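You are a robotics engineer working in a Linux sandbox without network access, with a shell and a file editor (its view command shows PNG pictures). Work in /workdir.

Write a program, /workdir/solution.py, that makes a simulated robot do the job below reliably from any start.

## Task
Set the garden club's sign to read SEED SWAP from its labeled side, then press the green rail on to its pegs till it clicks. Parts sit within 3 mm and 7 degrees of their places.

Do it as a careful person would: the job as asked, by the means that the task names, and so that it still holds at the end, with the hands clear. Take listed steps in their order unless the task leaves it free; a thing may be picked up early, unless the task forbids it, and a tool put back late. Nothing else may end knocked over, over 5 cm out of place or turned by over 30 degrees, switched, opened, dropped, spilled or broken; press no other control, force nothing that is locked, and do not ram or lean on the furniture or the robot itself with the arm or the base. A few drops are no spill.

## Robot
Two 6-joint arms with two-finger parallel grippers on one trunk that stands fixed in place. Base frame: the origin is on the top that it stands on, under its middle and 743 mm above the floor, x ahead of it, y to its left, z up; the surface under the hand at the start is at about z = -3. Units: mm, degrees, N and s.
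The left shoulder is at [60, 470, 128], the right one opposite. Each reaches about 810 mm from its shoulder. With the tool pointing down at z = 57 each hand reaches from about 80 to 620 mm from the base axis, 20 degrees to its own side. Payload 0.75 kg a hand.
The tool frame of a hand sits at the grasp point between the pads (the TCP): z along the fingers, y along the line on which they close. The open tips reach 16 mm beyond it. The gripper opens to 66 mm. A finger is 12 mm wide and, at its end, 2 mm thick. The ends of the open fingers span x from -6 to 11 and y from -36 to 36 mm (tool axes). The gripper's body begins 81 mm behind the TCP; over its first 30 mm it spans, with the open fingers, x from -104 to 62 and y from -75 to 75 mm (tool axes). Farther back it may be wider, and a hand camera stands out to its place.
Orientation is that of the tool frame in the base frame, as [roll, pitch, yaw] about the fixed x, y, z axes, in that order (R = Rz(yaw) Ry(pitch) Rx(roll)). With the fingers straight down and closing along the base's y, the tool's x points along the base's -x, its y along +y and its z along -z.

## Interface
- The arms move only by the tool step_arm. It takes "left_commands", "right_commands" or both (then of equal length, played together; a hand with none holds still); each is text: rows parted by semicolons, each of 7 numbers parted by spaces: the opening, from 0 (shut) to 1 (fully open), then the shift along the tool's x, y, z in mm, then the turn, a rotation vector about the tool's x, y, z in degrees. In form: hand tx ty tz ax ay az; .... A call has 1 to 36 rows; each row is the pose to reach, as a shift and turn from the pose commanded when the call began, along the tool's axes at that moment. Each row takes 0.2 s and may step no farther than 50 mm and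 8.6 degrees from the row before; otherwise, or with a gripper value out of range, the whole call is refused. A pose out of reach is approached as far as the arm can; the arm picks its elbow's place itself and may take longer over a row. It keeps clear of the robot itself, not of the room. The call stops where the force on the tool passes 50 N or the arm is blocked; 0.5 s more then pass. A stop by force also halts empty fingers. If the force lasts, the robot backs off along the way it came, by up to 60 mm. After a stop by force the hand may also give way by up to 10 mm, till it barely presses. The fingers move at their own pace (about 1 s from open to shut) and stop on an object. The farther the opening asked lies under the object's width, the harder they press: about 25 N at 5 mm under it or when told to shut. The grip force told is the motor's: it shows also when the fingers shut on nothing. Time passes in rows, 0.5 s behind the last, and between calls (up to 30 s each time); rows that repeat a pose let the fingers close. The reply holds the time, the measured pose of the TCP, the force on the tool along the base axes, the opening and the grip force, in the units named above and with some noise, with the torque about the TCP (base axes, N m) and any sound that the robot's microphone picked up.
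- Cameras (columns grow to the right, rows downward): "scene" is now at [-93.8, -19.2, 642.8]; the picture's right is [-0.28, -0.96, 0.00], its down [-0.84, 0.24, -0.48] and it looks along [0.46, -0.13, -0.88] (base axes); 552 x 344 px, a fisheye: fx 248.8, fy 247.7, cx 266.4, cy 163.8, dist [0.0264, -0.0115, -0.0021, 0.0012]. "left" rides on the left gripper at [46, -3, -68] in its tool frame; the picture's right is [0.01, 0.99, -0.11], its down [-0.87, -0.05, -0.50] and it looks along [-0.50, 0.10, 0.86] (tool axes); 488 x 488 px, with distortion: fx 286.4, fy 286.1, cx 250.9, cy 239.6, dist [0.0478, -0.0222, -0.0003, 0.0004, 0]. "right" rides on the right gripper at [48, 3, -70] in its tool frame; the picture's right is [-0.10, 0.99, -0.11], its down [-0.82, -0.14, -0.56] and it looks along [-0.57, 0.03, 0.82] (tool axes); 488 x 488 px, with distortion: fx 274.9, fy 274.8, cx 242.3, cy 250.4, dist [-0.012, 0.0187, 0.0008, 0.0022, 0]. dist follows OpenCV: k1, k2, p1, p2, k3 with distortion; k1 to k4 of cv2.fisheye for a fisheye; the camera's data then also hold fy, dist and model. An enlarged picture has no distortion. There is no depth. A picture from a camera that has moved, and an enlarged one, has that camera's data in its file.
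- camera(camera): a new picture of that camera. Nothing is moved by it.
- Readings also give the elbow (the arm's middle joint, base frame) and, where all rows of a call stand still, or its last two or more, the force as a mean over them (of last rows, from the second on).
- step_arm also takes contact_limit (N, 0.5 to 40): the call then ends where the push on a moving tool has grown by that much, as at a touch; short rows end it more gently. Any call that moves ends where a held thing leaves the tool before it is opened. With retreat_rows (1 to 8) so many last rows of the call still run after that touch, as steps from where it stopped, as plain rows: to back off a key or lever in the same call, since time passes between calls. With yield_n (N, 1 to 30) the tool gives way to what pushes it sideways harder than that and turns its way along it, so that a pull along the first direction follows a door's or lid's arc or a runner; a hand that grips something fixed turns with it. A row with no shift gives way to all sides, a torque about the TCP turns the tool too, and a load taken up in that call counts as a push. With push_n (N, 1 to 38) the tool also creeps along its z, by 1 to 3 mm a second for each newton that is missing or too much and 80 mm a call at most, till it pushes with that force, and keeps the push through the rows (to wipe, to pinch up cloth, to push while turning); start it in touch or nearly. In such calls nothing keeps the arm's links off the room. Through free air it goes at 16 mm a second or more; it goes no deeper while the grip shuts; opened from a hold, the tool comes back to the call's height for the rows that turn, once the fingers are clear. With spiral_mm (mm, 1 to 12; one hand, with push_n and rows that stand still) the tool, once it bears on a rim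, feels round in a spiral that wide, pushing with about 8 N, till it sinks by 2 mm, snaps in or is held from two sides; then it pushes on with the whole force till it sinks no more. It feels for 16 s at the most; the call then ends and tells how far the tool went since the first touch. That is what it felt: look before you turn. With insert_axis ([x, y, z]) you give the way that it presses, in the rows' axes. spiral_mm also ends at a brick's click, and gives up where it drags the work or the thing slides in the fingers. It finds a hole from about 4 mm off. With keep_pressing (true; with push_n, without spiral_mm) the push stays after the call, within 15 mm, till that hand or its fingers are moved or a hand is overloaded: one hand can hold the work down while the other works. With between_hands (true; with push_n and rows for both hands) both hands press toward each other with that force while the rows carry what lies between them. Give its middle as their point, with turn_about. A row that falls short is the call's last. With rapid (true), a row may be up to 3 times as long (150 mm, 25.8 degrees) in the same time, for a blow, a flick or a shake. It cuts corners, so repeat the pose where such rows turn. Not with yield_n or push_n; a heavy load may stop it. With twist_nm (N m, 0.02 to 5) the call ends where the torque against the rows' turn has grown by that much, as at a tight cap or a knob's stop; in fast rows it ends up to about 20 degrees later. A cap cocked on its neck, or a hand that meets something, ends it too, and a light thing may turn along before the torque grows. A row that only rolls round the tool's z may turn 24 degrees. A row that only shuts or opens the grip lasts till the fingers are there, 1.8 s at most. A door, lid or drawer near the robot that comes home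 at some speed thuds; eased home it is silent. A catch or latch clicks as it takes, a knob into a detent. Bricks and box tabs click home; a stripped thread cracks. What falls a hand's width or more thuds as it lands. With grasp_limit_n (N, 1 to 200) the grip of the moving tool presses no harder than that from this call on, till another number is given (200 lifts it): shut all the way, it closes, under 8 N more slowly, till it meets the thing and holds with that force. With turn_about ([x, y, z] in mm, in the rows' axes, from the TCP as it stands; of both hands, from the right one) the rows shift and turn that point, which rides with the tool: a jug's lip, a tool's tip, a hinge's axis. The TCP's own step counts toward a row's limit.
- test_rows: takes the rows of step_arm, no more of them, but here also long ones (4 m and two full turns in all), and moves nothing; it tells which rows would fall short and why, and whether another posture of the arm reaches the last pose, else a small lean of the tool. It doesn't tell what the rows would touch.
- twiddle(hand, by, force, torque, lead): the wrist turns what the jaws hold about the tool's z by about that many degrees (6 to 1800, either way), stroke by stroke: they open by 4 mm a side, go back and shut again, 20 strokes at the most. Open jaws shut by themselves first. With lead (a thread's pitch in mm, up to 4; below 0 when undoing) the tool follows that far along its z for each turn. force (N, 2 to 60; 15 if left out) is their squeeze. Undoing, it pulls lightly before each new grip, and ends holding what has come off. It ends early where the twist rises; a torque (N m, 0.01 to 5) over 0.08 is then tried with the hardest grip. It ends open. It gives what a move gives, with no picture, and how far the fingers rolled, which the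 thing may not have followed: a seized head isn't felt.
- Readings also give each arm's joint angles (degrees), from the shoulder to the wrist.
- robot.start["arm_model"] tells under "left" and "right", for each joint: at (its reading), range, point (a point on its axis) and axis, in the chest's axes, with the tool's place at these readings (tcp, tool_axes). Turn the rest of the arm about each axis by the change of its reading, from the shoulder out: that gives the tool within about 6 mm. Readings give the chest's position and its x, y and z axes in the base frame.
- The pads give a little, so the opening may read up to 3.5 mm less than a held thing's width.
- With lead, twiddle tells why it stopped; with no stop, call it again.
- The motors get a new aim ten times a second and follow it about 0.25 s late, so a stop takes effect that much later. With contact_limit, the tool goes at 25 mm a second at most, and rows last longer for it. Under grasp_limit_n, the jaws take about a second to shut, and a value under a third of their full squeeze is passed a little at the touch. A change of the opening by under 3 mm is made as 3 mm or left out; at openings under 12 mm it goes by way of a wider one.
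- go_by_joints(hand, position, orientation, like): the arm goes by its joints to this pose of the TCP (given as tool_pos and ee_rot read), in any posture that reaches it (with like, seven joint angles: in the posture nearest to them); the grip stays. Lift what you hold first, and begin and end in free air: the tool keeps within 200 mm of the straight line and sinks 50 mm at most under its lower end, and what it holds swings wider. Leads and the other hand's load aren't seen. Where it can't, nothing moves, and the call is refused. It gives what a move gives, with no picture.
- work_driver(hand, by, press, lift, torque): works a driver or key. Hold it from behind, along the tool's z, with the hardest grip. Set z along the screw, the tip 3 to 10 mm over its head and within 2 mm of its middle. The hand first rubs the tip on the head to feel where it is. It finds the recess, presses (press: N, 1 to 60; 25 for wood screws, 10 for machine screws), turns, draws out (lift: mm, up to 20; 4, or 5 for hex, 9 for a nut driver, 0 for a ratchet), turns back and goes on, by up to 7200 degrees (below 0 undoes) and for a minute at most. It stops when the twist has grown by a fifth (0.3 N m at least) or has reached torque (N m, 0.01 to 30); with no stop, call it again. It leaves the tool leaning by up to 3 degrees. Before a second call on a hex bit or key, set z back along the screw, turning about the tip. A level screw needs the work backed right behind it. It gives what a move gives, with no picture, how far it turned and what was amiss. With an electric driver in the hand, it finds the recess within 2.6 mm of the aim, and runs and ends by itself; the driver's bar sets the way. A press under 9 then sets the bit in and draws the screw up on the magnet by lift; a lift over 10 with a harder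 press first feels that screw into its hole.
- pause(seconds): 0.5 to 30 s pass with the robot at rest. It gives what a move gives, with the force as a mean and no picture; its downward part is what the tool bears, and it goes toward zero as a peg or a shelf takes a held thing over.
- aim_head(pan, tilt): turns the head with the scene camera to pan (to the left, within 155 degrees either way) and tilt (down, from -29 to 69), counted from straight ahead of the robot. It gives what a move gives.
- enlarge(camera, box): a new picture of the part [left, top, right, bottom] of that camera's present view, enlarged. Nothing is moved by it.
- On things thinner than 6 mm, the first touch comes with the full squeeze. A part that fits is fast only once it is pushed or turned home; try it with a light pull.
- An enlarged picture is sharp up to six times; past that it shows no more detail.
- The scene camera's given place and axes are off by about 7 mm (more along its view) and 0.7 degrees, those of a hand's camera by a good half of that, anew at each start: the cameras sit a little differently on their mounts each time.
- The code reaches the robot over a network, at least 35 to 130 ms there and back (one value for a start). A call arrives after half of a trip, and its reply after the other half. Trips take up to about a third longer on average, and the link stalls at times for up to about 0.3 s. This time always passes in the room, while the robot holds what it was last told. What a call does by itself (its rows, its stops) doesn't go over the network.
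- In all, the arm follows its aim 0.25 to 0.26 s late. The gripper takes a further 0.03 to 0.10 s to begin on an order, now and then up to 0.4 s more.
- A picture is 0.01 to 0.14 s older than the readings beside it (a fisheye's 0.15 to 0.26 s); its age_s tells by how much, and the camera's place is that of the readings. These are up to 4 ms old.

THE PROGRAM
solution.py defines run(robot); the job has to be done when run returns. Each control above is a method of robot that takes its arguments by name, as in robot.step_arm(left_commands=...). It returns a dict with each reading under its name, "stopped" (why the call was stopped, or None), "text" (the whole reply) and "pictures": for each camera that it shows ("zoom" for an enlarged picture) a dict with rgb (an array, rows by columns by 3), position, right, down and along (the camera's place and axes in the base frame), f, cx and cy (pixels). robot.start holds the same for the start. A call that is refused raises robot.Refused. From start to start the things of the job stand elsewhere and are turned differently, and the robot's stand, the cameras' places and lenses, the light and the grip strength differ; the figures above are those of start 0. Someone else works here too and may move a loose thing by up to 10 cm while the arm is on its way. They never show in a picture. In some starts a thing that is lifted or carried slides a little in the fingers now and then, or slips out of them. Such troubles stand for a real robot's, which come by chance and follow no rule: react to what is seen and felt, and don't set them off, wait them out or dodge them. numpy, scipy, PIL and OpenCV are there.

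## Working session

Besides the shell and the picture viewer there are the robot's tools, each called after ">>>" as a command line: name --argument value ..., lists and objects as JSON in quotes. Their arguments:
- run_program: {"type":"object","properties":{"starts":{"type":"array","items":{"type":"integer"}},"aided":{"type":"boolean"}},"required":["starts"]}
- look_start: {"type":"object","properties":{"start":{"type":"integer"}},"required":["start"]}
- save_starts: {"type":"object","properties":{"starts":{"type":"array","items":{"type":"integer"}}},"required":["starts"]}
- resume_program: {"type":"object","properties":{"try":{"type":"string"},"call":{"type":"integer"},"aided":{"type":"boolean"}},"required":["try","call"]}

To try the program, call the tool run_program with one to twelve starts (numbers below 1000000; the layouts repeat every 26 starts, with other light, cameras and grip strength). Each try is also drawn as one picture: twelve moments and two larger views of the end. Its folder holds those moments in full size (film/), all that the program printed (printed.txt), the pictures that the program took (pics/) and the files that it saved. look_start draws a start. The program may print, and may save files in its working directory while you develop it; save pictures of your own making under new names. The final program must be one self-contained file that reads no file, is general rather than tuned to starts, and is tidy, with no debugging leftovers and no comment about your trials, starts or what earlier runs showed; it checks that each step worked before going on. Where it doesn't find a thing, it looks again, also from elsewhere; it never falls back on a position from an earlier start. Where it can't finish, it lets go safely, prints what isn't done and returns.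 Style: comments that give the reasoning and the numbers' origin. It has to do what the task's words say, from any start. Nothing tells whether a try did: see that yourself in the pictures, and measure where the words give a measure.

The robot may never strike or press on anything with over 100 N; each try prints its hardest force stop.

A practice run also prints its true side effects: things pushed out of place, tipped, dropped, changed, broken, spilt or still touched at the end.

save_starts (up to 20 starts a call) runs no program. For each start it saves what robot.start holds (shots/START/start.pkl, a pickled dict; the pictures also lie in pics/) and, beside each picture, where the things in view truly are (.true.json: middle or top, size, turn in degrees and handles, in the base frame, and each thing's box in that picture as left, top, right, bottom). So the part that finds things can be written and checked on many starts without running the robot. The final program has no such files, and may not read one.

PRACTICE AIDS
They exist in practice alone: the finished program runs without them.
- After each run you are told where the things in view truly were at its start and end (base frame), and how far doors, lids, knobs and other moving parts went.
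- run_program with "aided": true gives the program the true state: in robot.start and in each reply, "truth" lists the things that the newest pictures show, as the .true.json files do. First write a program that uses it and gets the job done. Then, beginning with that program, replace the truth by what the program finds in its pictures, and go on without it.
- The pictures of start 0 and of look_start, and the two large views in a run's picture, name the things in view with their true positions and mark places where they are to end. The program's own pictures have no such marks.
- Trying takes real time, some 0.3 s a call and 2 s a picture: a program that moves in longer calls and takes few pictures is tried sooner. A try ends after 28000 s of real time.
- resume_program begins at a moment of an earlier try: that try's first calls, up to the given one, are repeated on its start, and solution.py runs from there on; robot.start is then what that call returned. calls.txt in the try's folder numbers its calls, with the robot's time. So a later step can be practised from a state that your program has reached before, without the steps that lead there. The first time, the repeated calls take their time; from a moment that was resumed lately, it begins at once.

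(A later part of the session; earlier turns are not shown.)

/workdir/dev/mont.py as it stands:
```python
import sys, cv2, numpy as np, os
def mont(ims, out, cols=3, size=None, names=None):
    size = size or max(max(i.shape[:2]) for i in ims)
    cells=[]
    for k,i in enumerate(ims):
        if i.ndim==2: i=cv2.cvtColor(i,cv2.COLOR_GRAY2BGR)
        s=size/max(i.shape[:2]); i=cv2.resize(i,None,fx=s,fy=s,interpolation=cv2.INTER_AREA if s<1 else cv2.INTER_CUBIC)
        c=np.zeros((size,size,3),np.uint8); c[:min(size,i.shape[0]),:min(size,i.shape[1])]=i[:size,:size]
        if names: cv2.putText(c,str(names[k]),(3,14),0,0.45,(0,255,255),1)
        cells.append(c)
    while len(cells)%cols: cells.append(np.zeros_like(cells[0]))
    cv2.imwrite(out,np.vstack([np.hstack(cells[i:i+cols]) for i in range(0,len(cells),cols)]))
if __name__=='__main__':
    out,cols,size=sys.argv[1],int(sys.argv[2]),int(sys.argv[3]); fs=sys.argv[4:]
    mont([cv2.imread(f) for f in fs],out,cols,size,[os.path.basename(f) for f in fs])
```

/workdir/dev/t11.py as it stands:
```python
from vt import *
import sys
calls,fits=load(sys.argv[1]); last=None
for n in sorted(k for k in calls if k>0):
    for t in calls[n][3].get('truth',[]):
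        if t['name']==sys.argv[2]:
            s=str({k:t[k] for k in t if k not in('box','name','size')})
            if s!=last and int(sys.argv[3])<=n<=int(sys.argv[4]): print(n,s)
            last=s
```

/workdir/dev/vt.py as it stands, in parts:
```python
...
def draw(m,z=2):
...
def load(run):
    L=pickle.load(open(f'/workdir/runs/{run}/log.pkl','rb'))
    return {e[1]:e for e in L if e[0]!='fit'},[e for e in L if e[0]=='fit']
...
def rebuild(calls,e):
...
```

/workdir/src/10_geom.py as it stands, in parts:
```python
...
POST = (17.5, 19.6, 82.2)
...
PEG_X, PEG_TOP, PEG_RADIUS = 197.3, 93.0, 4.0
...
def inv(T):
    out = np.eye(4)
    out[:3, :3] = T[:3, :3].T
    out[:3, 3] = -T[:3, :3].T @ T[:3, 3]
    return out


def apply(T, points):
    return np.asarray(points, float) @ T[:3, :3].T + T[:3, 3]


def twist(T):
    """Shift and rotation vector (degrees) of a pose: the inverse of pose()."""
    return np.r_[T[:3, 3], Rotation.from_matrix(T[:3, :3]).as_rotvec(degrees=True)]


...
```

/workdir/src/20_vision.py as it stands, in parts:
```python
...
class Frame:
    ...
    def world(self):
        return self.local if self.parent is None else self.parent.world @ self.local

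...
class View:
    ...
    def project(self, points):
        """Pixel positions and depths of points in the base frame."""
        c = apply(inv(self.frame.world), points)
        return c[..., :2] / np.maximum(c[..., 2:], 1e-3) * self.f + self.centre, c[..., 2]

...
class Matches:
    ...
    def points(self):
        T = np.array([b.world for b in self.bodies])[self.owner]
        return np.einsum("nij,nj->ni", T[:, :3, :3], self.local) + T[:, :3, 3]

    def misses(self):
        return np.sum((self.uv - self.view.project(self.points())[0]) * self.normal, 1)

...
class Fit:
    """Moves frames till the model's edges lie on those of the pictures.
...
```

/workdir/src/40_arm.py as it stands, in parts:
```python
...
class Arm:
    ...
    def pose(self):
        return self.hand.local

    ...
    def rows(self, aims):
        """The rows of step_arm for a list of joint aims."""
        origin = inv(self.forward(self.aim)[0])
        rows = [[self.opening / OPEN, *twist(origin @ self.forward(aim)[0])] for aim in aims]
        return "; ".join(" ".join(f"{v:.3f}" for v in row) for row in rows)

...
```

```bash
cd /workdir/dev && cat > t17.py <<'E'
from vt import *
# seated rail: residuals per edge in the scene end views
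ims=[]
for run,n in (('014_start6',397),('014_start10',547),('014_start11',523)):
    calls,fits=load(run); e=[f for f in fits if f[1]==n][-1]
    views,B,free=rebuild(calls,e); rail=[b for b in B if isinstance(b,Rail)][0]; stand=B[0]
    rail.local=pose([0,0,POST[2]*stand.size],(0,0,180*(rail.local[0,0]<0)))
    for v in views:
        f=Fit([v],B,{v.frame:[3,3,8,.3,.3,.2]})
        m=f.matches[0]; ms=m.misses(); ppm=v.f/np.median(v.project(m.points())[1])
        print(run,v.call,'cam',twist(v.frame.local),'eye in stand',apply(inv(stand.world),v.eye),'px/mm %.1f'%ppm, v.rgb.shape)
        for o in np.unique(m.owner):
            if isinstance(B[o],Tile): continue
            for ed in np.unique(m.edge[m.owner==o]):
                k=(m.owner==o)&(m.edge==ed)&m.found
                if k.sum()>=5:
                    P=apply(inv(stand.world),m.points()[k])/stand.size; c=P.mean(0); d=np.abs(P[-1]-P[0]).argmax()
                    nn=(v.frame.world[:3,:3]@np.r_[m.normal[k][0],0])@stand.world[:3,:3]
                    print('   ',B[o].name,'xyz'[d],c.round(0),'n=%d'%k.sum(),'out' if m.outline[k].all() else 'crease',(np.median(ms[k])/ppm*nn).round(2))
        im=draw(m,2); ims.append(im)
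        cv2.imwrite(f'/tmp/e{len(ims)}.png',im)
E
python3 t17.py | head -90
```

```text
014_start6 396 cam [ 1.13 -1.18 -4.65 -0.08  0.05  0.02] eye in stand [   0.15 -263.64  652.13] px/mm 3.4 (552, 552, 3)
    stand x [-160.  -36.    2.] n=77 out [-0.    0.07  0.04]
    stand z [-210.  -36.   17.] n=9 out [0.07 0.06 0.04]
    stand x [-157.  -36.   30.] n=84 crease [ 0.   -0.1  -0.06]
    stand y [-210.  -20.   30.] n=23 out [-0.14  0.03  0.01]
    stand x [-199.  -10.   30.] n=9 crease [ 0.   -0.51 -0.28]
    stand z [-206.  -10.   58.] n=18 crease [0.22 0.14 0.09]
    stand y [-189.   -2.   30.] n=10 crease [ 0.33 -0.06 -0.01]
    stand z [-189.  -10.   56.] n=19 crease [0.46 0.27 0.18]
    rail x [-153.  -11.   83.] n=86 out [-0.    0.03  0.02]
    rail z [-210.  -11.   92.] n=6 out [0.12 0.08 0.05]
    rail x [-152.  -11.  100.] n=103 crease [-0.    0.04  0.02]
    rail y [-210.    0.  100.] n=16 out [-0.29  0.06  0.01]
    rail x [-152.   11.  100.] n=100 out [ 0.   -0.05 -0.03]
014_start6 397 cam [ 1.65 -1.18 -2.56 -0.11 -0.19  0.05] eye in stand [   0.8  -262.67  650.32] px/mm 3.2 (552, 552, 3)
    stand x [167. -36.   2.] n=61 out [-0.    0.04  0.02]
    stand x [165. -36.  30.] n=67 crease [ 0.   -0.06 -0.03]
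    stand z [210. -36.  17.] n=8 out [-0.01  0.01  0.  ]
    stand y [210. -20.  30.] n=22 out [0.25 0.03 0.03]
    stand x [196. -10.  30.] n=9 crease [ 0.   -0.5  -0.28]
    stand y [189.  -1.  30.] n=10 crease [-0.1  -0.01 -0.01]
    stand z [189. -10.  56.] n=17 crease [-0.05  0.03  0.01]
    stand z [206. -10.  57.] n=18 crease [-0.02  0.02  0.01]
    rail x [164. -11.  83.] n=65 out [-0.    0.05  0.03]
    rail x [163. -11. 100.] n=78 crease [-0.    0.04  0.02]
    rail x [165.  11. 100.] n=72 out [ 0.   -0.14 -0.08]
    rail z [210. -11.  92.] n=7 out [-0.15  0.1   0.05]
    rail y [210.   0. 100.] n=15 out [0.11 0.02 0.02]
014_start10 546 cam [-1.25 -2.62  0.26 -0.26  0.08 -0.05] eye in stand [  91.72 -213.7   648.58] px/mm 3.1 (552, 552, 3)
    stand x [-150.  -36.    2.] n=84 out [0.   0.04 0.02]
    stand z [-210.  -36.   16.] n=9 out [0.01 0.01 0.  ]
    stand x [-148.  -36.   30.] n=92 crease [-0.   -0.07 -0.04]
    stand y [-210.  -22.   30.] n=21 out [-0.32  0.06  0.05]
    stand x [-199.  -10.   30.] n=7 crease [0.   0.3  0.17]
    stand z [-206.  -10.   57.] n=17 crease [0.03 0.04 0.02]
    stand y [-189.   -3.   30.] n=9 crease [ 0.43 -0.07 -0.07]
    stand z [-189.  -10.   55.] n=18 crease [0.13 0.13 0.07]
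    rail x [-145.  -11.   83.] n=92 out [0.   0.11 0.06]
    rail z [-210.  -11.   92.] n=7 out [0.12 0.13 0.07]
    rail x [-143.  -11.  100.] n=106 crease [0.   0.04 0.02]
    rail y [-210.    0.  100.] n=16 out [-0.22  0.04  0.04]
    rail x [-146.   11.  100.] n=100 out [-0.   -0.21 -0.12]
014_start10 547 cam [-0.71  0.01 -4.2   0.05  0.03  0.01] eye in stand [  92.82 -218.13  651.11] px/mm 3.4 (552, 552, 3)
    stand x [177. -36.   2.] n=53 out [0.   0.02 0.01]
    stand x [174. -36.  30.] n=58 crease [-0.   -0.05 -0.03]
    stand z [210. -36.  16.] n=7 out [-0.03  0.01  0.01]
    stand y [210. -19.  30.] n=26 out [0.15 0.02 0.  ]
    stand x [198. -10.  30.] n=8 crease [-0.01 -0.42 -0.25]
    stand y [189.   1.  30.] n=10 crease [-0.18 -0.02  0.  ]
    stand z [189. -10.  56.] n=13 crease [-0.12  0.04  0.03]
    stand z [206. -10.  58.] n=13 crease [-0.13  0.05  0.04]
    rail x [173. -11.  83.] n=57 out [0.   0.06 0.03]
    rail x [170. -11. 100.] n=70 crease [0.   0.02 0.01]
    rail x [169.  11. 100.] n=71 out [-0.   -0.08 -0.05]
    rail z [210. -11.  92.] n=5 out [-0.14  0.06  0.04]
    rail y [210.  -0. 100.] n=17 out [0.09 0.01 0.  ]
014_start11 522 cam [ 1.46 -2.15 -1.87 -0.16 -0.19  0.08] eye in stand [ 60.66 251.63 650.3 ] px/mm 3.2 (552, 552, 3)
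    stand y [-210.   20.   30.] n=21 out [-0.2  -0.03  0.04]
    stand x [-167.   36.    2.] n=62 out [ 0.   -0.01  0.01]
    stand z [-210.   36.   17.] n=9 out [ 0.03 -0.03  0.01]
    stand x [-164.   36.   30.] n=68 crease [-0.    0.06 -0.03]
    stand x [-197.   10.   30.] n=11 crease [-0.    0.03 -0.02]
    stand z [-206.   10.   55.] n=19 crease [ 0.04 -0.04  0.02]
    stand y [-189.    1.   30.] n=11 crease [ 0.05  0.01 -0.01]
    stand z [-189.   10.   55.] n=18 crease [ 0.07 -0.06  0.03]
    rail x [-162.   11.   83.] n=71 out [ 0.   -0.07  0.04]
    rail x [-162.   11.  100.] n=77 crease [ 0.   -0.02  0.01]
    rail x [-165.  -11.  100.] n=70 out [-0.    0.16 -0.09]
    rail z [-210.   11.   92.] n=7 out [ 0.15 -0.12  0.05]
    rail y [-210.   -0.  100.] n=15 out [-0.13 -0.02  0.02]
014_start11 523 cam [ 0.2  -1.91 -4.27 -0.09  0.02  0.02] eye in stand [ 62.16 252.78 652.25] px/mm 3.3 (552, 552, 3)
    stand x [149.  36.   2.] n=95 out [ 0.   -0.02  0.01]
    stand x [148.  36.  30.] n=101 crease [-0.    0.03 -0.02]
    stand y [210.  19.  30.] n=24 out [ 0.32 -0.05 -0.01]
    stand z [210.  36.  17.] n=8 out [ 0.02  0.01 -0.01]
    stand y [189.   0.  30.] n=7 crease [ 0.04 -0.01 -0.  ]
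    stand x [197.  10.  30.] n=12 crease [ 0.01 -0.44  0.25]
    stand z [189.  10.  56.] n=15 crease [-0.31 -0.11  0.09]
    stand z [206.  10.  57.] n=15 crease [-0.11 -0.04  0.04]
    rail x [143.  11.  83.] n=113 out [ 0.   -0.05  0.03]
    rail z [210.  11.  92.] n=6 out [-0.01 -0.    0.  ]
    rail x [143.  11. 100.] n=116 crease [ 0.   -0.02  0.01]
    rail y [210.   0. 100.] n=16 out [ 0.3  -0.05 -0.01]
    rail x [141. -11. 100.] n=118 out [-0.    0.08 -0.05]
```

```bash
cd /workdir/dev && cat > t18.py <<'E'
from vt import *
import sys
from multiprocessing import Pool
RUNS=['014_start6','014_start7','014_start9','014_start10','014_start11']
def cases(run):
    calls,fits=load(run); T={}; out=[]; last={}
    for e in fits:
        if len(e[2]['views'])==3 and any(f['cls']=='Rail' and f['parent'] is not None for f in e[2]['frames']):
            if e[1] not in last or e[2]['support'][0]>last[e[1]][2]['support'][0]: last[e[1]]=e
    for n in sorted(k for k in calls if k>0):
        for t in calls[n][3].get('truth',[]): T[t['name']]=t
        if n in last: out.append((n,last[n],dict(T)))
    return calls,out
def offs(B):
    stand=B[0]; rail=B[-1]; s=stand.size
    h=np.array([[-PEG_X,0,0],[PEG_X,0,0]])*s
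    P=apply(inv(stand.world)@rail.world,h); P=P[np.argsort(P[:,0])]
    return P-h-[0,0,POST[2]*s]
def one(run):
    calls,cs=cases(run); rows=[]
    for n,e,T in cs[:14]:
        r,st=T['top rail'],T['sign stand']; s=st['size'][0]/420
        zmid=r['centre'][2]-9*s-(st['centre'][2]-st['size'][2]/2)-82.2*s; d=(np.diff(r['foot_top_z'])[0]-18*s)/2*394.6/420
        row=[n,zmid,d]
        for var in VARS:
            views,B,free=rebuild(calls,e); var(views,B,free); o=offs(B); row+=[o[:,2].mean()-zmid,np.diff(o[:,2])[0]/2,o[0,0],o[0,1],o[1,1]]
        rows.append(row)
    return np.array(rows)
def v0(views,B,free): pass
def v1(views,B,free):
    for v in views[1:]: free[v.frame]=[0,0,6,.1,.1,.1]
    for _ in range(2): Fit(views,B,free,(6,3,3))
def v2(views,B,free):
    for v in views[1:]: del free[v.frame]
    for _ in range(2): Fit(views[:1],B,free,(6,3,3))
VARS=[v0,v1,v2]
if __name__=='__main__':
    np.set_printoptions(precision=1)
    for run,R in zip(RUNS,Pool(5).map(one,RUNS)):
        print(run)
        for r in R: print('%d true %5.1f %4.1f'%tuple(r[:3]),*['| dz %4.1f sl %4.1f x %4.1f y %4.1f %4.1f'%tuple(q) for q in r[3:].reshape(-1,5)])
E
nproc; python3 t18.py; python3 -c "
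import json,glob
print([t for t in json.load(open(glob.glob('/workdir/shots/7/pics/*scene.true.json')[0])) if 'tile' not in str(t)])" | cut -c1-900
```

```text
2
['time_s', 'things']multiprocessing.pool.RemoteTraceback: 
"""
Traceback (most recent call last):
  File "/workdir/dev/t18.py", line 26, in one
    views,B,free=rebuild(calls,e); var(views,B,free); o=offs(B); row+=[o[:,2].mean()-zmid,np.diff(o[:,2])[0]/2,o[0,0],o[0,1],o[1,1]]
                                   ~~~^^^^^^^^^^^^^^
  File "/workdir/dev/t18.py", line 34, in v2
    for v in views[1:]: del free[v.frame]
                            ~~~~^^^^^^^^^
KeyError: <vt.Frame object at 0x7f4ede4f5320>
"""

The above exception was the direct cause of the following exception:

Traceback (most recent call last):
  File "/workdir/dev/t18.py", line 39, in <module>
    for run,R in zip(RUNS,Pool(5).map(one,RUNS)):
                          ~~~~~~~~~~~^^^^^^^^^^
KeyError: <vt.Frame object at 0x7f4ede7a7770>
```

```bash
cd /workdir/dev && sed -i "s/if len(e\[2\]\['views'\])==3 and/if len({v[1] for v in e[2]['views']})==3 and/; s/Pool(5)/Pool(2)/" t18.py && python3 t18.py; python3 -c "
import json,glob
print([t for t in json.load(open(glob.glob('/workdir/shots/7/pics/*scene.true.json')[0]))['things'] if 'tile' not in str(t)][:4])" | cut -c1-900
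```

```text
014_start6
333 true  42.0  0.4 | dz  0.1 sl -0.6 x -2.7 y  1.8  0.2 | dz  0.7 sl  1.5 x -3.2 y  2.5 -0.9 | dz  0.2 sl -1.0 x  7.5 y  1.8  0.1
337 true  26.0  0.4 | dz -0.3 sl  0.7 x -0.7 y  1.1  1.2 | dz -0.2 sl  1.1 x -0.9 y  1.2  1.0 | dz -0.2 sl  0.7 x 12.8 y  0.7  1.6
341 true  26.0  0.4 | dz -0.1 sl  1.5 x -0.3 y -0.8  0.5 | dz -0.2 sl  1.7 x -0.4 y -0.7  0.4 | dz -0.1 sl  1.6 x 12.7 y -1.1  1.0
345 true   9.0  5.5 | dz  0.1 sl  6.6 x -0.2 y -0.2  0.0 | dz  1.3 sl  4.7 x  0.1 y -0.9  0.4 | dz  3.3 sl  3.3 x  7.9 y  1.1  0.4
349 true  18.0  0.8 | dz  0.4 sl  0.4 x -0.3 y  1.0 -0.9 | dz  0.0 sl  0.5 x -0.3 y  1.0 -0.8 | dz  0.5 sl -0.2 x 10.9 y  0.5 -0.5
353 true   8.0  2.2 | dz  0.7 sl  2.9 x -0.6 y  0.3 -0.9 | dz  1.8 sl  1.3 x -0.3 y -0.3 -0.6 | dz  1.0 sl  2.0 x  8.4 y  0.2 -0.7
357 true   6.0  3.2 | dz  0.8 sl  4.2 x -0.1 y -0.3 -0.7 | dz  2.0 sl  1.7 x  0.4 y -1.3 -0.0 | dz  2.4 sl  0.5 x  7.8 y  0.9 -0.8
361 true   4.0  4.6 | dz  0.6 sl  4.9 x  0.4 y -0.4 -0.4 | dz  1.7 sl  2.8 x  0.8 y -1.2  0.1 | dz  2.6 sl  2.8 x  5.5 y  0.6 -0.4
365 true   3.0  4.1 | dz  0.5 sl  4.5 x -0.1 y -0.0 -0.1 | dz  1.6 sl  2.2 x  0.4 y -0.9  0.5 | dz  2.1 sl  1.6 x  5.4 y  1.1 -0.2
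369 true   2.0  2.7 | dz -0.3 sl  2.9 x -0.2 y  0.7  0.7 | dz -0.1 sl  1.5 x  0.1 y  0.4  1.2 | dz -0.3 sl  3.2 x  7.7 y  0.6  0.8
014_start7
698 true  43.6  0.3 | dz  0.4 sl -1.8 x -3.9 y  2.0 -0.3 | dz  0.8 sl -1.9 x -4.0 y  2.2 -0.2 | dz  0.3 sl -2.4 x -3.9 y  2.4 -0.7
702 true  23.6  1.7 | dz -1.4 sl -0.9 x  0.6 y  0.5  0.8 | dz -1.4 sl -1.8 x  0.7 y  1.0  0.4 | dz -1.4 sl -0.6 x  1.1 y  0.3  1.4
706 true  10.6 -0.2 | dz -1.6 sl -3.2 x  1.5 y  0.1  0.8 | dz -1.6 sl -3.3 x  1.6 y  0.1  0.8 | dz -1.6 sl -2.3 x  0.7 y  0.1  1.6
710 true  10.6  0.3 | dz -1.5 sl -3.0 x  0.1 y -0.1  0.0 | dz -1.5 sl -3.0 x  0.1 y -0.1 -0.0 | dz -1.6 sl -1.7 x -2.0 y -0.2  0.8
714 true   7.6  2.6 | dz -1.2 sl -0.7 x  1.3 y  0.1  0.3 | dz -1.2 sl -0.7 x  1.3 y  0.2  0.3 | dz -1.2 sl  0.1 x  0.2 y  0.1  1.1
718 true   6.6  4.0 | dz -1.6 sl  0.3 x  1.3 y  0.6 -0.0 | dz -1.6 sl  0.3 x  1.3 y  0.6 -0.0 | dz -1.6 sl  1.2 x -0.0 y  0.7  0.9
014_start9
435 true  43.1  1.2 | dz -0.5 sl  2.9 x -2.7 y  0.6 -3.6 | dz -0.5 sl  4.2 x -2.9 y  1.0 -4.0 | dz -0.8 sl  2.5 x -2.4 y -0.1 -2.8
439 true  22.1  3.1 | dz -1.2 sl  0.3 x -1.1 y  0.9 -0.2 | dz -1.5 sl  1.0 x -1.2 y  1.2 -0.3 | dz -1.4 sl -1.8 x  1.6 y -0.3  1.0
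443 true  22.1  1.7 | dz -0.6 sl  1.5 x -0.0 y  0.3 -0.2 | dz -0.9 sl  2.1 x -0.1 y  0.5 -0.3 | dz -1.7 sl -0.2 x  3.6 y -1.4  1.4
447 true  11.1  0.3 | dz -0.7 sl  2.5 x  1.3 y  0.2 -0.0 | dz -0.5 sl  3.6 x  1.2 y  0.5 -0.3 | dz -1.1 sl  0.9 x  5.3 y -0.8  1.1
451 true  18.1  2.1 | dz -1.1 sl  5.7 x  1.1 y  0.7 -0.3 | dz -0.9 sl  6.6 x  1.0 y  0.9 -0.6 | dz -1.5 sl  4.2 x  2.4 y -0.6  1.4
455 true  24.1  2.6 | dz -1.3 sl  0.7 x  0.2 y -0.6  0.9 | dz -1.6 sl  1.3 x  0.1 y -0.3  0.8 | dz -2.1 sl -0.0 x  2.1 y -1.6  2.6
459 true  11.1 -0.2 | dz -0.7 sl  2.9 x  1.0 y -0.5  0.9 | dz -0.5 sl  4.3 x  0.8 y -0.2  0.5 | dz -1.2 sl  1.6 x  2.7 y -1.4  2.6
463 true  20.1  3.1 | dz -1.2 sl  0.4 x -0.1 y -0.2  0.6 | dz -1.2 sl  1.0 x -0.2 y -0.1  0.4 | dz -1.4 sl -0.7 x  0.2 y -1.5  2.7
467 true  11.1 -0.2 | dz -0.7 sl  3.2 x  1.5 y -0.3  0.6 | dz -0.4 sl  4.2 x  1.4 y -0.1  0.4 | dz -1.3 sl  1.8 x  4.3 y -1.3  1.8
471 true  19.1  3.1 | dz -0.5 sl  0.6 x -0.2 y -0.0  0.4 | dz -0.2 sl  1.6 x -0.2 y  0.1  0.1 | dz -0.7 sl -0.2 x  0.3 y -1.5  2.5
475 true  11.1 -0.2 | dz -0.8 sl  3.0 x  1.8 y -0.3  0.7 | dz -0.4 sl  4.3 x  1.7 y -0.1  0.3 | dz -1.2 sl  2.2 x  4.0 y -1.1  1.7
479 true  20.1  4.0 | dz -1.6 sl -0.8 x -0.9 y -0.5  0.1 | dz -1.3 sl  0.5 x -1.0 y -0.2 -0.3 | dz -1.9 sl -1.6 x  1.3 y -1.1  0.9
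483 true  11.1  0.3 | dz -0.6 sl  2.9 x  0.5 y -0.3  0.0 | dz -0.3 sl  3.9 x  0.4 y -0.1 -0.3 | dz -1.2 sl  2.0 x  3.4 y -1.2  1.0
487 true  20.1  3.1 | dz -0.5 sl -0.2 x  0.1 y -0.2 -0.2 | dz -0.1 sl  1.0 x  0.0 y -0.0 -0.5 | dz -0.9 sl -1.2 x  2.8 y -1.0  0.9
014_start10
368 true  44.6  0.3 | dz -0.5 sl -1.7 x  3.2 y  2.5  3.8 | dz -0.7 sl -2.2 x  3.2 y  2.4  4.0 | dz -1.5 sl -0.3 x -1.6 y  3.4  3.0
372 true  25.6  2.2 | dz -1.7 sl -0.1 x  0.2 y -0.1  0.9 | dz -1.8 sl  0.6 x  0.4 y  0.0  0.8 | dz -2.2 sl  0.4 x -1.6 y  0.9 -0.3
376 true   9.6  4.1 | dz -0.6 sl -5.7 x  0.2 y -0.5  0.7 | dz -0.7 sl -5.3 x  0.3 y -0.4  0.8 | dz -1.3 sl -4.8 x -3.0 y  0.2 -0.6
380 true  20.6  2.7 | dz -1.0 sl  0.1 x  0.6 y -1.4  0.9 | dz -1.0 sl  0.9 x  0.7 y -1.2  0.7 | dz -1.7 sl  1.0 x -2.6 y -0.2 -0.6
384 true  20.6  1.7 | dz -1.0 sl -0.7 x -0.4 y  0.0 -1.3 | dz -1.1 sl  0.1 x -0.3 y  0.1 -1.5 | dz -1.5 sl -0.3 x -1.9 y  0.9 -2.6
388 true  20.6  1.7 | dz -1.0 sl -0.5 x -0.0 y -0.3  0.4 | dz -1.0 sl  0.3 x  0.0 y -0.2  0.2 | dz -1.6 sl  0.2 x -1.7 y  0.7 -1.0
392 true   9.6  2.2 | dz -0.6 sl -4.5 x -0.2 y -1.5  0.5 | dz -0.7 sl -4.0 x -0.1 y -1.5  0.5 | dz -1.2 sl -4.1 x -1.3 y -0.7 -0.5
396 true  10.6  2.7 | dz -1.1 sl -4.8 x -0.2 y -1.4  0.5 | dz -1.2 sl -4.2 x -0.1 y -1.3  0.5 | dz -1.8 sl -4.2 x -2.6 y -0.5 -0.7
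400 true  10.6  2.7 | dz -1.1 sl -4.9 x -0.2 y -0.7  0.6 | dz -1.2 sl -4.4 x -0.1 y -0.6  0.6 | dz -1.7 sl -4.1 x -3.3 y  0.3 -0.7
404 true  10.6  2.7 | dz -1.2 sl -4.8 x -0.1 y -0.9  0.6 | dz -1.2 sl -4.2 x -0.1 y -0.8  0.6 | dz -1.7 sl -4.0 x -3.1 y -0.2 -0.5
408 true  10.6  2.7 | dz -1.2 sl -4.8 x -0.2 y -1.4  0.6 | dz -1.2 sl -4.1 x -0.1 y -1.3  0.5 | dz -1.8 sl -3.8 x -4.6 y -0.5 -0.7
412 true  10.6  2.7 | dz -1.1 sl -4.5 x -0.2 y -1.1  0.6 | dz -1.1 sl -3.9 x -0.1 y -1.0  0.5 | dz -1.7 sl -3.6 x -3.7 y -0.1 -0.7
416 true   9.6  2.7 | dz -0.9 sl -4.8 x -0.1 y -1.0  0.9 | dz -1.0 sl -4.3 x -0.0 y -1.0  0.9 | dz -1.5 sl -4.2 x -3.3 y -0.1 -0.4
420 true   5.6  4.1 | dz -0.8 sl -6.0 x -0.1 y -0.5  0.6 | dz -0.8 sl -5.5 x -0.0 y -0.5  0.6 | dz -1.4 sl -4.9 x -4.1 y  0.5 -0.6
014_start11
406 true  46.6  0.7 | dz -0.7 sl -0.8 x  1.2 y -0.3 -2.0 | dz -0.3 sl -1.0 x  1.3 y -0.1 -2.0 | dz -1.4 sl  1.8 x  2.9 y -1.4 -1.1
410 true  23.6  2.6 | dz -0.6 sl -0.0 x  0.8 y  0.3 -2.0 | dz -0.4 sl  0.4 x  0.8 y  0.2 -1.9 | dz -0.9 sl  3.5 x  3.4 y -0.6 -0.8
414 true  23.6  1.7 | dz -0.7 sl -1.4 x  0.3 y -0.0 -0.1 | dz -0.5 sl -0.8 x  0.3 y -0.1  0.1 | dz -1.0 sl  2.7 x  3.0 y -1.0  1.5
418 true   9.6  2.1 | dz -0.6 sl -6.0 x  0.7 y  0.5 -1.8 | dz -0.2 sl -5.5 x  0.7 y  0.4 -1.6 | dz -1.3 sl -0.7 x  3.5 y -1.2  0.0
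422 true  19.6  4.0 | dz -0.9 sl  0.5 x  0.2 y  0.2 -0.5 | dz -0.7 sl  1.1 x  0.2 y  0.1 -0.3 | dz -1.1 sl  5.0 x  2.6 y -0.7  1.3
426 true   7.6  0.3 | dz -1.0 sl -3.5 x  0.9 y  1.1 -1.6 | dz -0.8 sl -2.8 x  0.8 y  0.9 -1.3 | dz -1.3 sl  0.9 x  4.5 y  0.1  0.1
430 true   7.6  0.3 | dz -1.0 sl -3.7 x  0.3 y  0.7 -1.5 | dz -0.7 sl -3.2 x  0.3 y  0.7 -1.4 | dz -1.2 sl  0.5 x  4.1 y -0.4 -0.1
434 true   4.6  2.1 | dz -1.0 sl -4.5 x  0.3 y  0.9 -1.4 | dz -0.7 sl -3.7 x  0.1 y  0.7 -1.1 | dz -1.1 sl -0.6 x  3.7 y  0.2  0.3
438 true   2.6  2.1 | dz -1.2 sl -5.0 x  0.2 y  0.3 -1.4 | dz -1.0 sl -4.5 x  0.2 y  0.2 -1.2 | dz -1.4 sl -1.1 x  3.5 y -0.4  0.2
442 true  20.6  4.5 | dz -1.3 sl -7.2 x  0.1 y  0.7  0.6 | dz -1.1 sl -6.1 x -0.0 y  0.5  1.0 | dz -1.8 sl -2.8 x  2.5 y -0.3  2.2
446 true  19.6  2.6 | dz -1.3 sl -1.1 x -0.1 y -0.6  1.0 | dz -1.0 sl -0.4 x -0.1 y -0.7  1.2 | dz -1.3 sl  3.9 x  1.4 y -1.6  2.8
450 true  10.6 -0.2 | dz -1.4 sl -3.5 x -0.2 y -1.4  0.8 | dz -1.0 sl -2.9 x -0.2 y -1.4  1.0 | dz -1.5 sl  1.4 x  2.0 y -2.4  2.6
454 true  10.6 -0.2 | dz -1.4 sl -3.6 x -0.3 y -0.3 -0.4 | dz -1.1 sl -2.9 x -0.3 y -0.4 -0.2 | dz -1.5 sl  1.0 x  3.2 y -1.4  1.3
458 true   9.6  0.3 | dz -0.9 sl -3.7 x -0.3 y -0.5 -1.0 | dz -0.6 sl -3.0 x -0.3 y -0.6 -0.7 | dz -0.9 sl  0.8 x  2.8 y -1.6  0.5
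[{'name': 'sign stand', 'centre': [142.0, -88.0, 40.0], 'size': [407.0, 70.0, 90.0], 'yaw': 91.0, 'tilt': 0, 'foot_top_z': [-5.0, 85.0], 'box': [230, 238, 383, 276]}, {'name': 'top rail', 'centre': [389.0, -146.0, 3.0], 'size': [407.0, 21.0, 17.0], 'yaw': -97.0, 'tilt': 0, 'foot_top_z': [-5.0, 12.0], 'box': [255, 180, 375, 195]}, {'name': 'letter holder', 'centre': [293.0, -193.0, 4.0], 'size': [281.0, 54.0, 19.0], 'yaw': -97.0, 'tilt': 0, 'foot_top_z': [-5.0, 14.0], 'box': [290, 199, 379, 224]}, {'name': 'letter holder', 'centre': [291.0, 178.0, 4.0], 'size': [281.0, 54.0, 19.0], 'yaw': -88.0, 'tilt': 0, 'foot_top_z': [-5.0, 14.0], 'box': [172, 204, 261, 230]}]
```

```bash
cd /workdir/runs && grep "\] rail \[" 014_start9/printed.txt | sed 's/rail.*inhand//' | awk 'NR%4==0' | cut -c1-60; cd ../dev; python3 - <<'E'
from vt import *
calls,fits=load('014_start9')
for n in sorted(k for k in calls if k>0):
    if n in (428,431,436) or n>586:
        e=calls[n]; r=e[3]
        if e[0]!='enlarge': print(n,e[0],r.get('left_tool_pos'),r.get('left_joint angles'),r.get('left_gripper_width'))
print(calls[0][3]['arm_model']['left']['range'])
for n in sorted((k for k in calls if k<0),reverse=True)[-3:]: print(n,calls[n][2]['after'][:3,3])
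E
```

```text
[447]  [2.22 0.5 21.87] 0.91 92 0.96 52 [-0.5 1.5 -1]
[463]  [1.12 0.48 21.85] 0.90 86 0.92 53 [-0.4 1.7 -2.1]
[479]  [-1.27 0.47 21.51] 0.89 81 0.94 54 [-1.7 9.4 -5]
[495]  [-1.55 0.46 21.16] 0.86 78 0.93 55 [-0.3 1.1 -1.6]
[511]  [-2.36 0.57 20.98] 0.88 79 0.96 53 [-1.5 15.3 -4.4]
[527]  [-4.67 0.6 20.09] 0.88 79 0.96 53 [0.7 -12.2 7.1]
[543]  [-5.3 0.61 19.89] 0.86 77 0.94 53 [-1.1 6.1 1.3]
[559]  [-5.56 0.63 19.58] 0.85 77 0.96 52 [-0.6 2.6 0.2]
[575]  [-4.97 0.58 19.74] 0.86 78 0.91 55 [-1.7 11.2 -4.6]
[591]  [-5.63 0.6 19.28] 0.82 73 0.98 53 [2.2 -19.2 9]
428 step_arm [323.9, 175.9, 12.2] [48.4, 18.9, 0.0, 108.1, -0.9, 52.4, -42.1] 21.6
431 step_arm [119.7, -26.4, 142.3] [83.5, 28.9, 0.0, 65.0, -1.0, 85.1, -0.1] 21.6
436 step_arm [121.4, -28.4, 121.1] [83.3, 30.7, 0.0, 65.9, -1.0, 83.4, 0.3] 21.6
588 step_arm [120.8, -32.8, 101.5] [83.3, 52.1, 0.0, 33.3, -0.5, 113.9, 0.9] 21.6
592 step_arm [120.8, -32.9, 101.5] [83.3, 52.1, 0.0, 33.3, -0.5, 113.9, 0.9] 21.6
593 step_arm [120.8, -32.9, 101.5] [83.3, 52.1, 0.0, 33.2, -0.5, 113.9, 0.9] 21.6
594 step_arm [120.8, -32.9, 101.5] [83.3, 52.1, 0.0, 33.2, -0.5, 113.9, 0.9] 44.6
[[-175.0, 175.0], [-104.0, 70.0], [0.0, 0.0], [2.0, 178.0], [-175.0, 175.0], [-105.0, 126.0], [-175.0, 175.0]]
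-425 [327.03 166.42  53.52]
-427 [327.19 166.35  17.3 ]
-432 [123.09 -32.92 144.36]
```

```bash
cd /workdir/runs && sed -n '/MOVE/,$p' 014_start12/printed.txt | grep -v "look [lr]" | head -90 | cut -c1-110
```

```text
[24] MOVE right 0 1 2 > 0 1
[32] pick off [-0.19 -0.93 -1.09] [-0.29 -0.36 0.07]
[41] mid [-0.57 -0.03 74.73 0.24 0.63 -0.19]
[44] low [-0.43 -0.52 6.69 0.11 0.11 -0.1]
[47] sunk 5.5 [0.54 -0.34 -4.75 0.36 0.88 -0.09] [0 1.8 0.3]
[50] sunk 11.5 [-0.02 -0.01 -12.98 0.55 1.5 -0.15] [-0.7 -2.6 -2.8]
[54] seated [0.17 0.28 0.43 0.45 -0.24 0.21] 1.00
[55] MOVE left 0 2 1 > 0 4
[63] pick off [-0.39 -0.56 -1] [-0.16 0.13 0.13]
[72] mid [0.48 0.11 77.92 -0.3 -0.17 -0.01]
[75] low [-0.46 1.13 6.92 -1.11 -0.1 -0.01]
[78] low [0.19 0.93 6.93 -1.15 -0.23 -0.35]
[81] low [-0.58 0.14 6.86 -1.49 -0.06 -0.23]
[84] sunk 5.5 [-0.9 -0.28 -5.22 -1.13 -1.1 -0.34] [-1.7 4.3 -2.9]
[87] sunk 11.5 [4.28 -0.48 -12 -1.09 -2.02 -0.41] [-1.7 4.9 -2.8]
[91] seated [-0.46 -0.16 0.04 -1.4 -0.08 -0.18] 0.99
[92] MOVE left 0 2 4 > 0 3
[98] pick off [0.49 0.34 0.06] [0.35 -0.35 -0.06]
[107] mid [0.18 -0.01 78.22 0.03 -0.4 0.38]
[110] low [1.08 0.31 6.99 0.02 0.19 0.18]
[113] low [-0.78 0.21 6.84 -0.83 0.55 -0.11]
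[116] low [-0.07 -0.2 7.2 1.61 0.56 -0.04]
[119] sunk 5.5 [1.38 -0.74 -5.69 2.17 -0.12 -0.17] [1.7 -7.9 0.7]
[122] sunk 11.5 [0.19 -0.69 -9.33 1.77 -0.59 -0.25] [-1 9.1 -1.8]
[126] seated [0.63 -0.72 2.87 -1.53 3.21 2.16] 0.80
Trying to set the tiles: a tile didn't settle in its slot
[135] warmth stand 0 -0.03 False
[135] warmth stand 1 0.35 True
[135] warmth stand 2 -0.0 False
[135] warmth stand 3 0.01 False
[135] warmth stand 4 0.4 True
[135] warmth stand 5 -0.05 False
[135] warmth stand 6 -0.04 False
[135] warmth stand 7 -0.04 False
[135] warmth holder 0 0.33 True
[135] warmth holder 1 0.45 True
[135] warmth holder 2 -0.01 False
[135] warmth holder 3 0.37 True
[135] warmth holder 4 0.37 True
[135] warmth holder 0 0.37 True
[135] warmth holder 1 0.05 False
[135] warmth holder 2 0.45 True
[135] warmth holder 3 0.39 True
[135] warmth holder 4 0.0 False
[139] mid [0.53 -1.16 77.73 -0.45 0.15 0.07]
[142] low [0.74 0.45 7.12 0.13 -0.25 -0.31]
[145] low [0.52 0.41 6.68 0.04 -0.12 -0.4]
[148] sunk 5.5 [3.53 2.99 1.82 -0.06 1.9 -0.86] [0.6 -0.7 12.1]
[148] MISSED
[151] low [3.75 3.33 7.25 0.42 1.47 -0.93]
[154] low [0.05 0.66 6.95 -0.24 2.42 -0.23]
[157] low [0.39 0.24 7.52 -0.26 2.51 -0.11]
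[160] low [0.7 0.92 6.73 0.19 0.21 -0.38]
[163] low [-0.04 0.36 6.69 -0.15 0.29 0.26]
[166] sunk 5.5 [-0.36 0.06 -4.57 -0.78 1.26 0.39] [-1.7 0.8 -0.9]
[169] sunk 11.5 [-0.81 0.11 -9.82 -1.2 2.04 0.41] [0.1 0.3 6.4]
[173] seated [-1.17 -0.01 -0.16 0 0.18 0.06] 0.92
[193] MOVE left 0 2 1 > 0 3
[200] pick off [-0.19 0.06 -0.92] [0.1 0 0.05]
[209] mid [-0.41 -0.78 78.33 -0.2 -0.17 0.64]
[212] low [-0 -0.15 6.53 -0.97 -0.11 0.68]
[215] sunk 5.5 [-0.94 -0.51 -1.26 1.69 -0.4 0.65] [-0.8 5 1.9]
[215] MISSED
[218] low [-0.67 -0.42 4.12 1.7 -0.12 0.88]
[221] low [0.72 0.2 4.17 1.85 -0.36 -0.11]
[224] low [-0.65 -0.43 4.17 1.9 -0.06 -0.1]
[227] sunk 5.5 [-0.83 -0.24 -5.94 2.28 -0.82 -0.05] [0 -2.5 0.5]
[230] sunk 11.5 [1.52 0.17 -12.31 2.28 -1.27 -0.07] [0.3 1.3 -2.7]
[234] seated [0.54 -0.8 2.65 -1.89 3.33 2.31] 0.73
Trying to set the tiles: a tile didn't settle in its slot
[243] warmth stand 0 -0.03 False
[243] warmth stand 1 0.35 True
[243] warmth stand 2 0.02 False
[243] warmth stand 3 0.02 False
[243] warmth stand 4 0.4 True
[243] warmth stand 5 -0.05 False
[243] warmth stand 6 -0.03 False
[243] warmth stand 7 -0.01 False
[243] warmth holder 0 0.33 True
[243] warmth holder 1 0.43 True
[243] warmth holder 2 -0.01 False
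[243] warmth holder 3 0.36 True
[243] warmth holder 4 0.37 True
[243] warmth holder 0 0.37 True
[243] warmth holder 1 0.06 False
[243] warmth holder 2 0.47 True
[243] warmth holder 3 0.39 True
[243] warmth holder 4 0.01 False
[247] mid [0.26 0.71 79.19 0.11 0.21 0.28]
[250] low [-0.83 -1.09 5.49 0.23 0.15 -0.1]
```

```bash
cd /workdir && python3 dev/mont.py /tmp/m.png 3 600 runs/014_start12/fit_124.jpg runs/014_start12/fit_125.jpg runs/014_start12/fit_126.jpg runs/014_start12/fit_144.jpg runs/014_start12/fit_145.jpg runs/014_start12/fit_148.jpg 2>&1 | tail -1; ls runs/014_start12/fit_12[0-9].jpg; cd dev; python3 t11.py 014_start12 "letter d tile" 115 135;  sed -n '/\[250\]/,$p' ../runs/014_start12/printed.txt | grep -v "look [lr]" | head -32 | cut -c1-110
```

```text
AttributeError: 'NoneType' object has no attribute 'ndim'
runs/014_start12/fit_121.jpg
runs/014_start12/fit_122.jpg
runs/014_start12/fit_125.jpg
runs/014_start12/fit_126.jpg
117 {'centre': [127.0, 71.0, 52.0], 'yaw': 91.0, 'tilt': 1, 'foot_top_z': [18.0, 85.0]}
120 {'centre': [127.0, 71.0, 48.0], 'yaw': 91.0, 'tilt': 1, 'foot_top_z': [15.0, 81.0]}
121 {'centre': [127.0, 71.0, 48.0], 'yaw': 91.0, 'tilt': 1, 'foot_top_z': [15.0, 82.0]}
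124 {'centre': [126.0, 71.0, 43.0], 'yaw': 91.0, 'tilt': 0, 'foot_top_z': [10.0, 76.0]}
127 {'centre': [127.0, 71.0, 43.0], 'yaw': 91.0, 'tilt': 1, 'foot_top_z': [10.0, 76.0]}
128 {'centre': [128.0, 73.0, 146.0], 'yaw': 91.0, 'tilt': 1, 'foot_top_z': [113.0, 180.0]}
129 {'centre': [289.0, 513.0, 225.0], 'yaw': -180.0, 'tilt': 2, 'foot_top_z': [192.0, 259.0]}
130 {'centre': [285.0, 498.0, 228.0], 'yaw': 180.0, 'tilt': 2, 'foot_top_z': [195.0, 261.0]}
[250] low [-0.83 -1.09 5.49 0.23 0.15 -0.1]
[253] low [0.39 -0.16 4.8 0.43 -0.05 -0.09]
[256] sunk 5.5 [-0.78 -0.4 -4.89 -0.1 1.16 -0.12] [-2 2 -1.1]
[259] sunk 11.5 [0.63 0.35 -6.15 -0.41 1.2 -0.34] [-4 4.1 10]
[259] MISSED
[262] low [0.23 0.28 4.51 0.75 -0.07 -0.48]
[265] sunk 5.5 [-0.35 0.49 -4.52 -0.02 1.16 -0.6] [-2.2 0.8 -2.5]
[268] sunk 11.5 [1.61 1.12 -4.92 0.03 1.18 -0.21] [-0.9 -1.5 9.9]
[268] MISSED
[271] low [0.37 0.19 6.82 1.24 0.09 0.4]
[274] sunk 5.5 [1.1 0.6 -4.35 0.4 1.08 0.66] [-4 4.3 -2.6]
[275] TRUTH MOVED letter holderTrue [263 188 4 -88.] [268 184 4 -89.]
[277] sunk 11.5 [1.73 0.97 -3.51 0.25 1.35 0.7] [-5.9 6.4 8.3]
[277] MISSED
[280] low [1.82 0.58 7.71 1.55 -0.44 0.69]
[283] low [-1 0.1 7.05 1.47 0.18 -0.06]
[286] low [-0.16 -0.32 7.48 1.52 -0.19 -0.01]
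[289] sunk 5.5 [-0.48 -0.36 -3.81 0.26 1.63 0.05] [-3.8 4.4 -2.3]
[292] sunk 11.5 [1.43 0.79 -3.09 0.26 1.34 -0.03] [-5.9 6.1 13.6]
[292] MISSED
[295] low [0.81 0.61 8.49 1.32 0.31 0.23]
[298] low [0.57 0.57 7.97 1.61 -0.1 -0.11]
[301] sunk 5.5 [0.94 0.05 -3.42 0.28 1.71 -0.18] [-2 3 1.7]
[302] TRUTH MOVED letter holderTrue [268 184 4 -89.] [274 179 4 -89.]
[304] sunk 11.5 [0.99 0.4 -2.7 -0.03 2.08 -0.23] [-5.9 4.7 14.8]
[304] MISSED
[307] low [0.38 -0.26 7.74 1.03 0.57 0.23]
[310] sunk 5.5 [0.72 0.67 -3.64 0.69 1.37 0.4] [-3.1 4.3 2.2]
[313] sunk 11.5 [0.52 0.77 -3.72 0.67 1.28 0.36] [-4.2 3.9 17.1]
[313] MISSED
[316] low [0.72 0.8 7.99 1.7 0.26 0.71]
[319] low [-0.4 0.18 7.3 1.82 0.52 0.11]
```

```bash
cd /workdir && R=runs/014_start12; python3 dev/mont.py /tmp/m.png 3 600 $R/fit_125.jpg $R/fit_126.jpg $R/fit_87.jpg $R/fit_86.jpg $R/fit_267.jpg $R/fit_268.jpg 2>/dev/null || python3 dev/mont.py /tmp/m.png 3 600 $R/fit_125.jpg $R/fit_126.jpg $R/fit_087.jpg $R/fit_086.jpg $R/fit_267.jpg $R/fit_268.jpg;  cd dev; python3 t11.py 014_start12 "letter d tile" 226 280; grep -E "^\[(12[2-9]|2[3-7][0-9])\] look" ../$R/printed.txt | cut -c1-150
```

```text
228 {'centre': [126.0, 70.0, 45.0], 'yaw': 91.0, 'tilt': 2, 'foot_top_z': [11.0, 79.0]}
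232 {'centre': [126.0, 71.0, 43.0], 'yaw': 91.0, 'tilt': 0, 'foot_top_z': [10.0, 76.0]}
235 {'centre': [126.0, 71.0, 43.0], 'yaw': 91.0, 'tilt': 1, 'foot_top_z': [10.0, 76.0]}
236 {'centre': [126.0, 71.0, 144.0], 'yaw': 91.0, 'tilt': 1, 'foot_top_z': [111.0, 178.0]}
237 {'centre': [287.0, 512.0, 228.0], 'yaw': 180.0, 'tilt': 2, 'foot_top_z': [194.0, 262.0]}
238 {'centre': [285.0, 499.0, 231.0], 'yaw': 179.0, 'tilt': 2, 'foot_top_z': [197.0, 264.0]}
239 {'centre': [285.0, 498.0, 231.0], 'yaw': 179.0, 'tilt': 2, 'foot_top_z': [197.0, 264.0]}
244 {'centre': [262.0, 246.0, 141.0], 'yaw': -90.0, 'tilt': 3, 'foot_top_z': [107.0, 175.0]}
246 {'centre': [261.0, 247.0, 108.0], 'yaw': -90.0, 'tilt': 3, 'foot_top_z': [74.0, 142.0]}
248 {'centre': [259.0, 248.0, 47.0], 'yaw': -90.0, 'tilt': 3, 'foot_top_z': [13.0, 81.0]}
251 {'centre': [261.0, 247.0, 47.0], 'yaw': -90.0, 'tilt': 4, 'foot_top_z': [13.0, 82.0]}
254 {'centre': [262.0, 246.0, 38.0], 'yaw': -90.0, 'tilt': 3, 'foot_top_z': [4.0, 71.0]}
257 {'centre': [263.0, 245.0, 35.0], 'yaw': -89.0, 'tilt': 2, 'foot_top_z': [2.0, 69.0]}
260 {'centre': [263.0, 246.0, 48.0], 'yaw': -89.0, 'tilt': 3, 'foot_top_z': [14.0, 81.0]}
263 {'centre': [263.0, 245.0, 37.0], 'yaw': -89.0, 'tilt': 2, 'foot_top_z': [4.0, 71.0]}
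266 {'centre': [265.0, 243.0, 35.0], 'yaw': -89.0, 'tilt': 1, 'foot_top_z': [2.0, 68.0]}
269 {'centre': [264.0, 244.0, 48.0], 'yaw': -89.0, 'tilt': 2, 'foot_top_z': [14.0, 81.0]}
272 {'centre': [265.0, 244.0, 36.0], 'yaw': -89.0, 'tilt': 1, 'foot_top_z': [2.0, 69.0]}
275 {'centre': [267.0, 241.0, 35.0], 'yaw': -89.0, 'tilt': 1, 'foot_top_z': [2.0, 68.0]}
278 {'centre': [267.0, 241.0, 48.0], 'yaw': -89.0, 'tilt': 2, 'foot_top_z': [14.0, 81.0]}
[122] look l [-0.5 -1.3 -0.6 0.2 -0.4 0.1] 0.82 33 x3 [-0 -0 0 -0 0.1 0] 0.93 12
[126] look l [-1.9 -0.7 -0 0.1 -1.9 -0.1] 0.86 118 x1 [0.6 -0.7 2.9 -1.5 3.2 2.2] 0.80 38
[230] look l [-0.4 1.8 0.1 -0.2 -0.1 0] 0.82 29 x3 [-0.1 -0.1 -0.1 -0 0.1 -0] 0.99 12
[234] look l [-1.8 -1.6 -0.3 0.3 -2 0] 0.85 108 x1 [0.5 -0.8 2.6 -1.9 3.3 2.3] 0.73 35
[245] look l [1.9 0.9 -2.8 -0.2 1 -0] 0.96 26 x1 [0.8 0.3 -0.2 -0.3 -0.2 0.1] 0.83 18
[247] look l [0.4 -0.8 0.3 0.1 0.1 -0.1] 1.00 31 x1 [0.1 0.2 -0.1 0.1 0 0.1] 0.64 17
[250] look l [0.2 -0 0.7 -0 0 0.1] 0.80 52 x3 [-0.3 0.3 -0.9 0.4 0.1 0] 0.69 35
[253] look l [-0.8 0.1 0.1 0.1 0.1 0.1] 0.88 46 x1 [-0.1 0.1 -0.9 0 0.1 -0.3] 0.72 36
[256] look l [-0.9 0.6 0.3 -0.1 -0.3 0.2] 0.96 61 x1 [-0.4 0.1 0.2 -0.1 0.5 -0.4] 0.73 29
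[259] look l [-0.3 -0.4 0 0 0 0.1] 0.87 50 x1 [-0.6 -0.3 0.9 -0.2 -0 -0.6] 0.75 30
[262] look l [-0.7 0.6 -0.1 -0.1 -0.2 0] 0.80 45 x3 [0.4 0.2 -1.5 0.1 -0.3 -0.3] 0.78 39
[265] look l [-0.1 0.5 -0.1 -0 0 0.1] 0.78 41 x3 [-0.4 0 1.2 -0.1 0.5 -0.2] 0.75 30
[268] look l [-0.8 -0.4 -0 0 0.1 0.1] 0.94 47 x1 [-0.5 -0.1 1.9 0.2 -0.1 0] 0.88 18
[271] look l [-0.9 1 0.2 0.1 -0.1 0.2] 0.88 42 x1 [0.1 -0.1 -1.1 0.2 -0.3 0.6] 0.90 36
[274] look l [0.1 -0.2 -0.4 -0 0.2 0] 0.74 41 x3 [0.2 0.3 1.1 0.2 0.1 0.3] 0.91 21
[277] look l [-2.1 2 0.2 -0 -0 0.1] 0.96 41 x1 [-0.1 -0.1 1.4 -0.3 0.4 -0.1] 0.91 20
```

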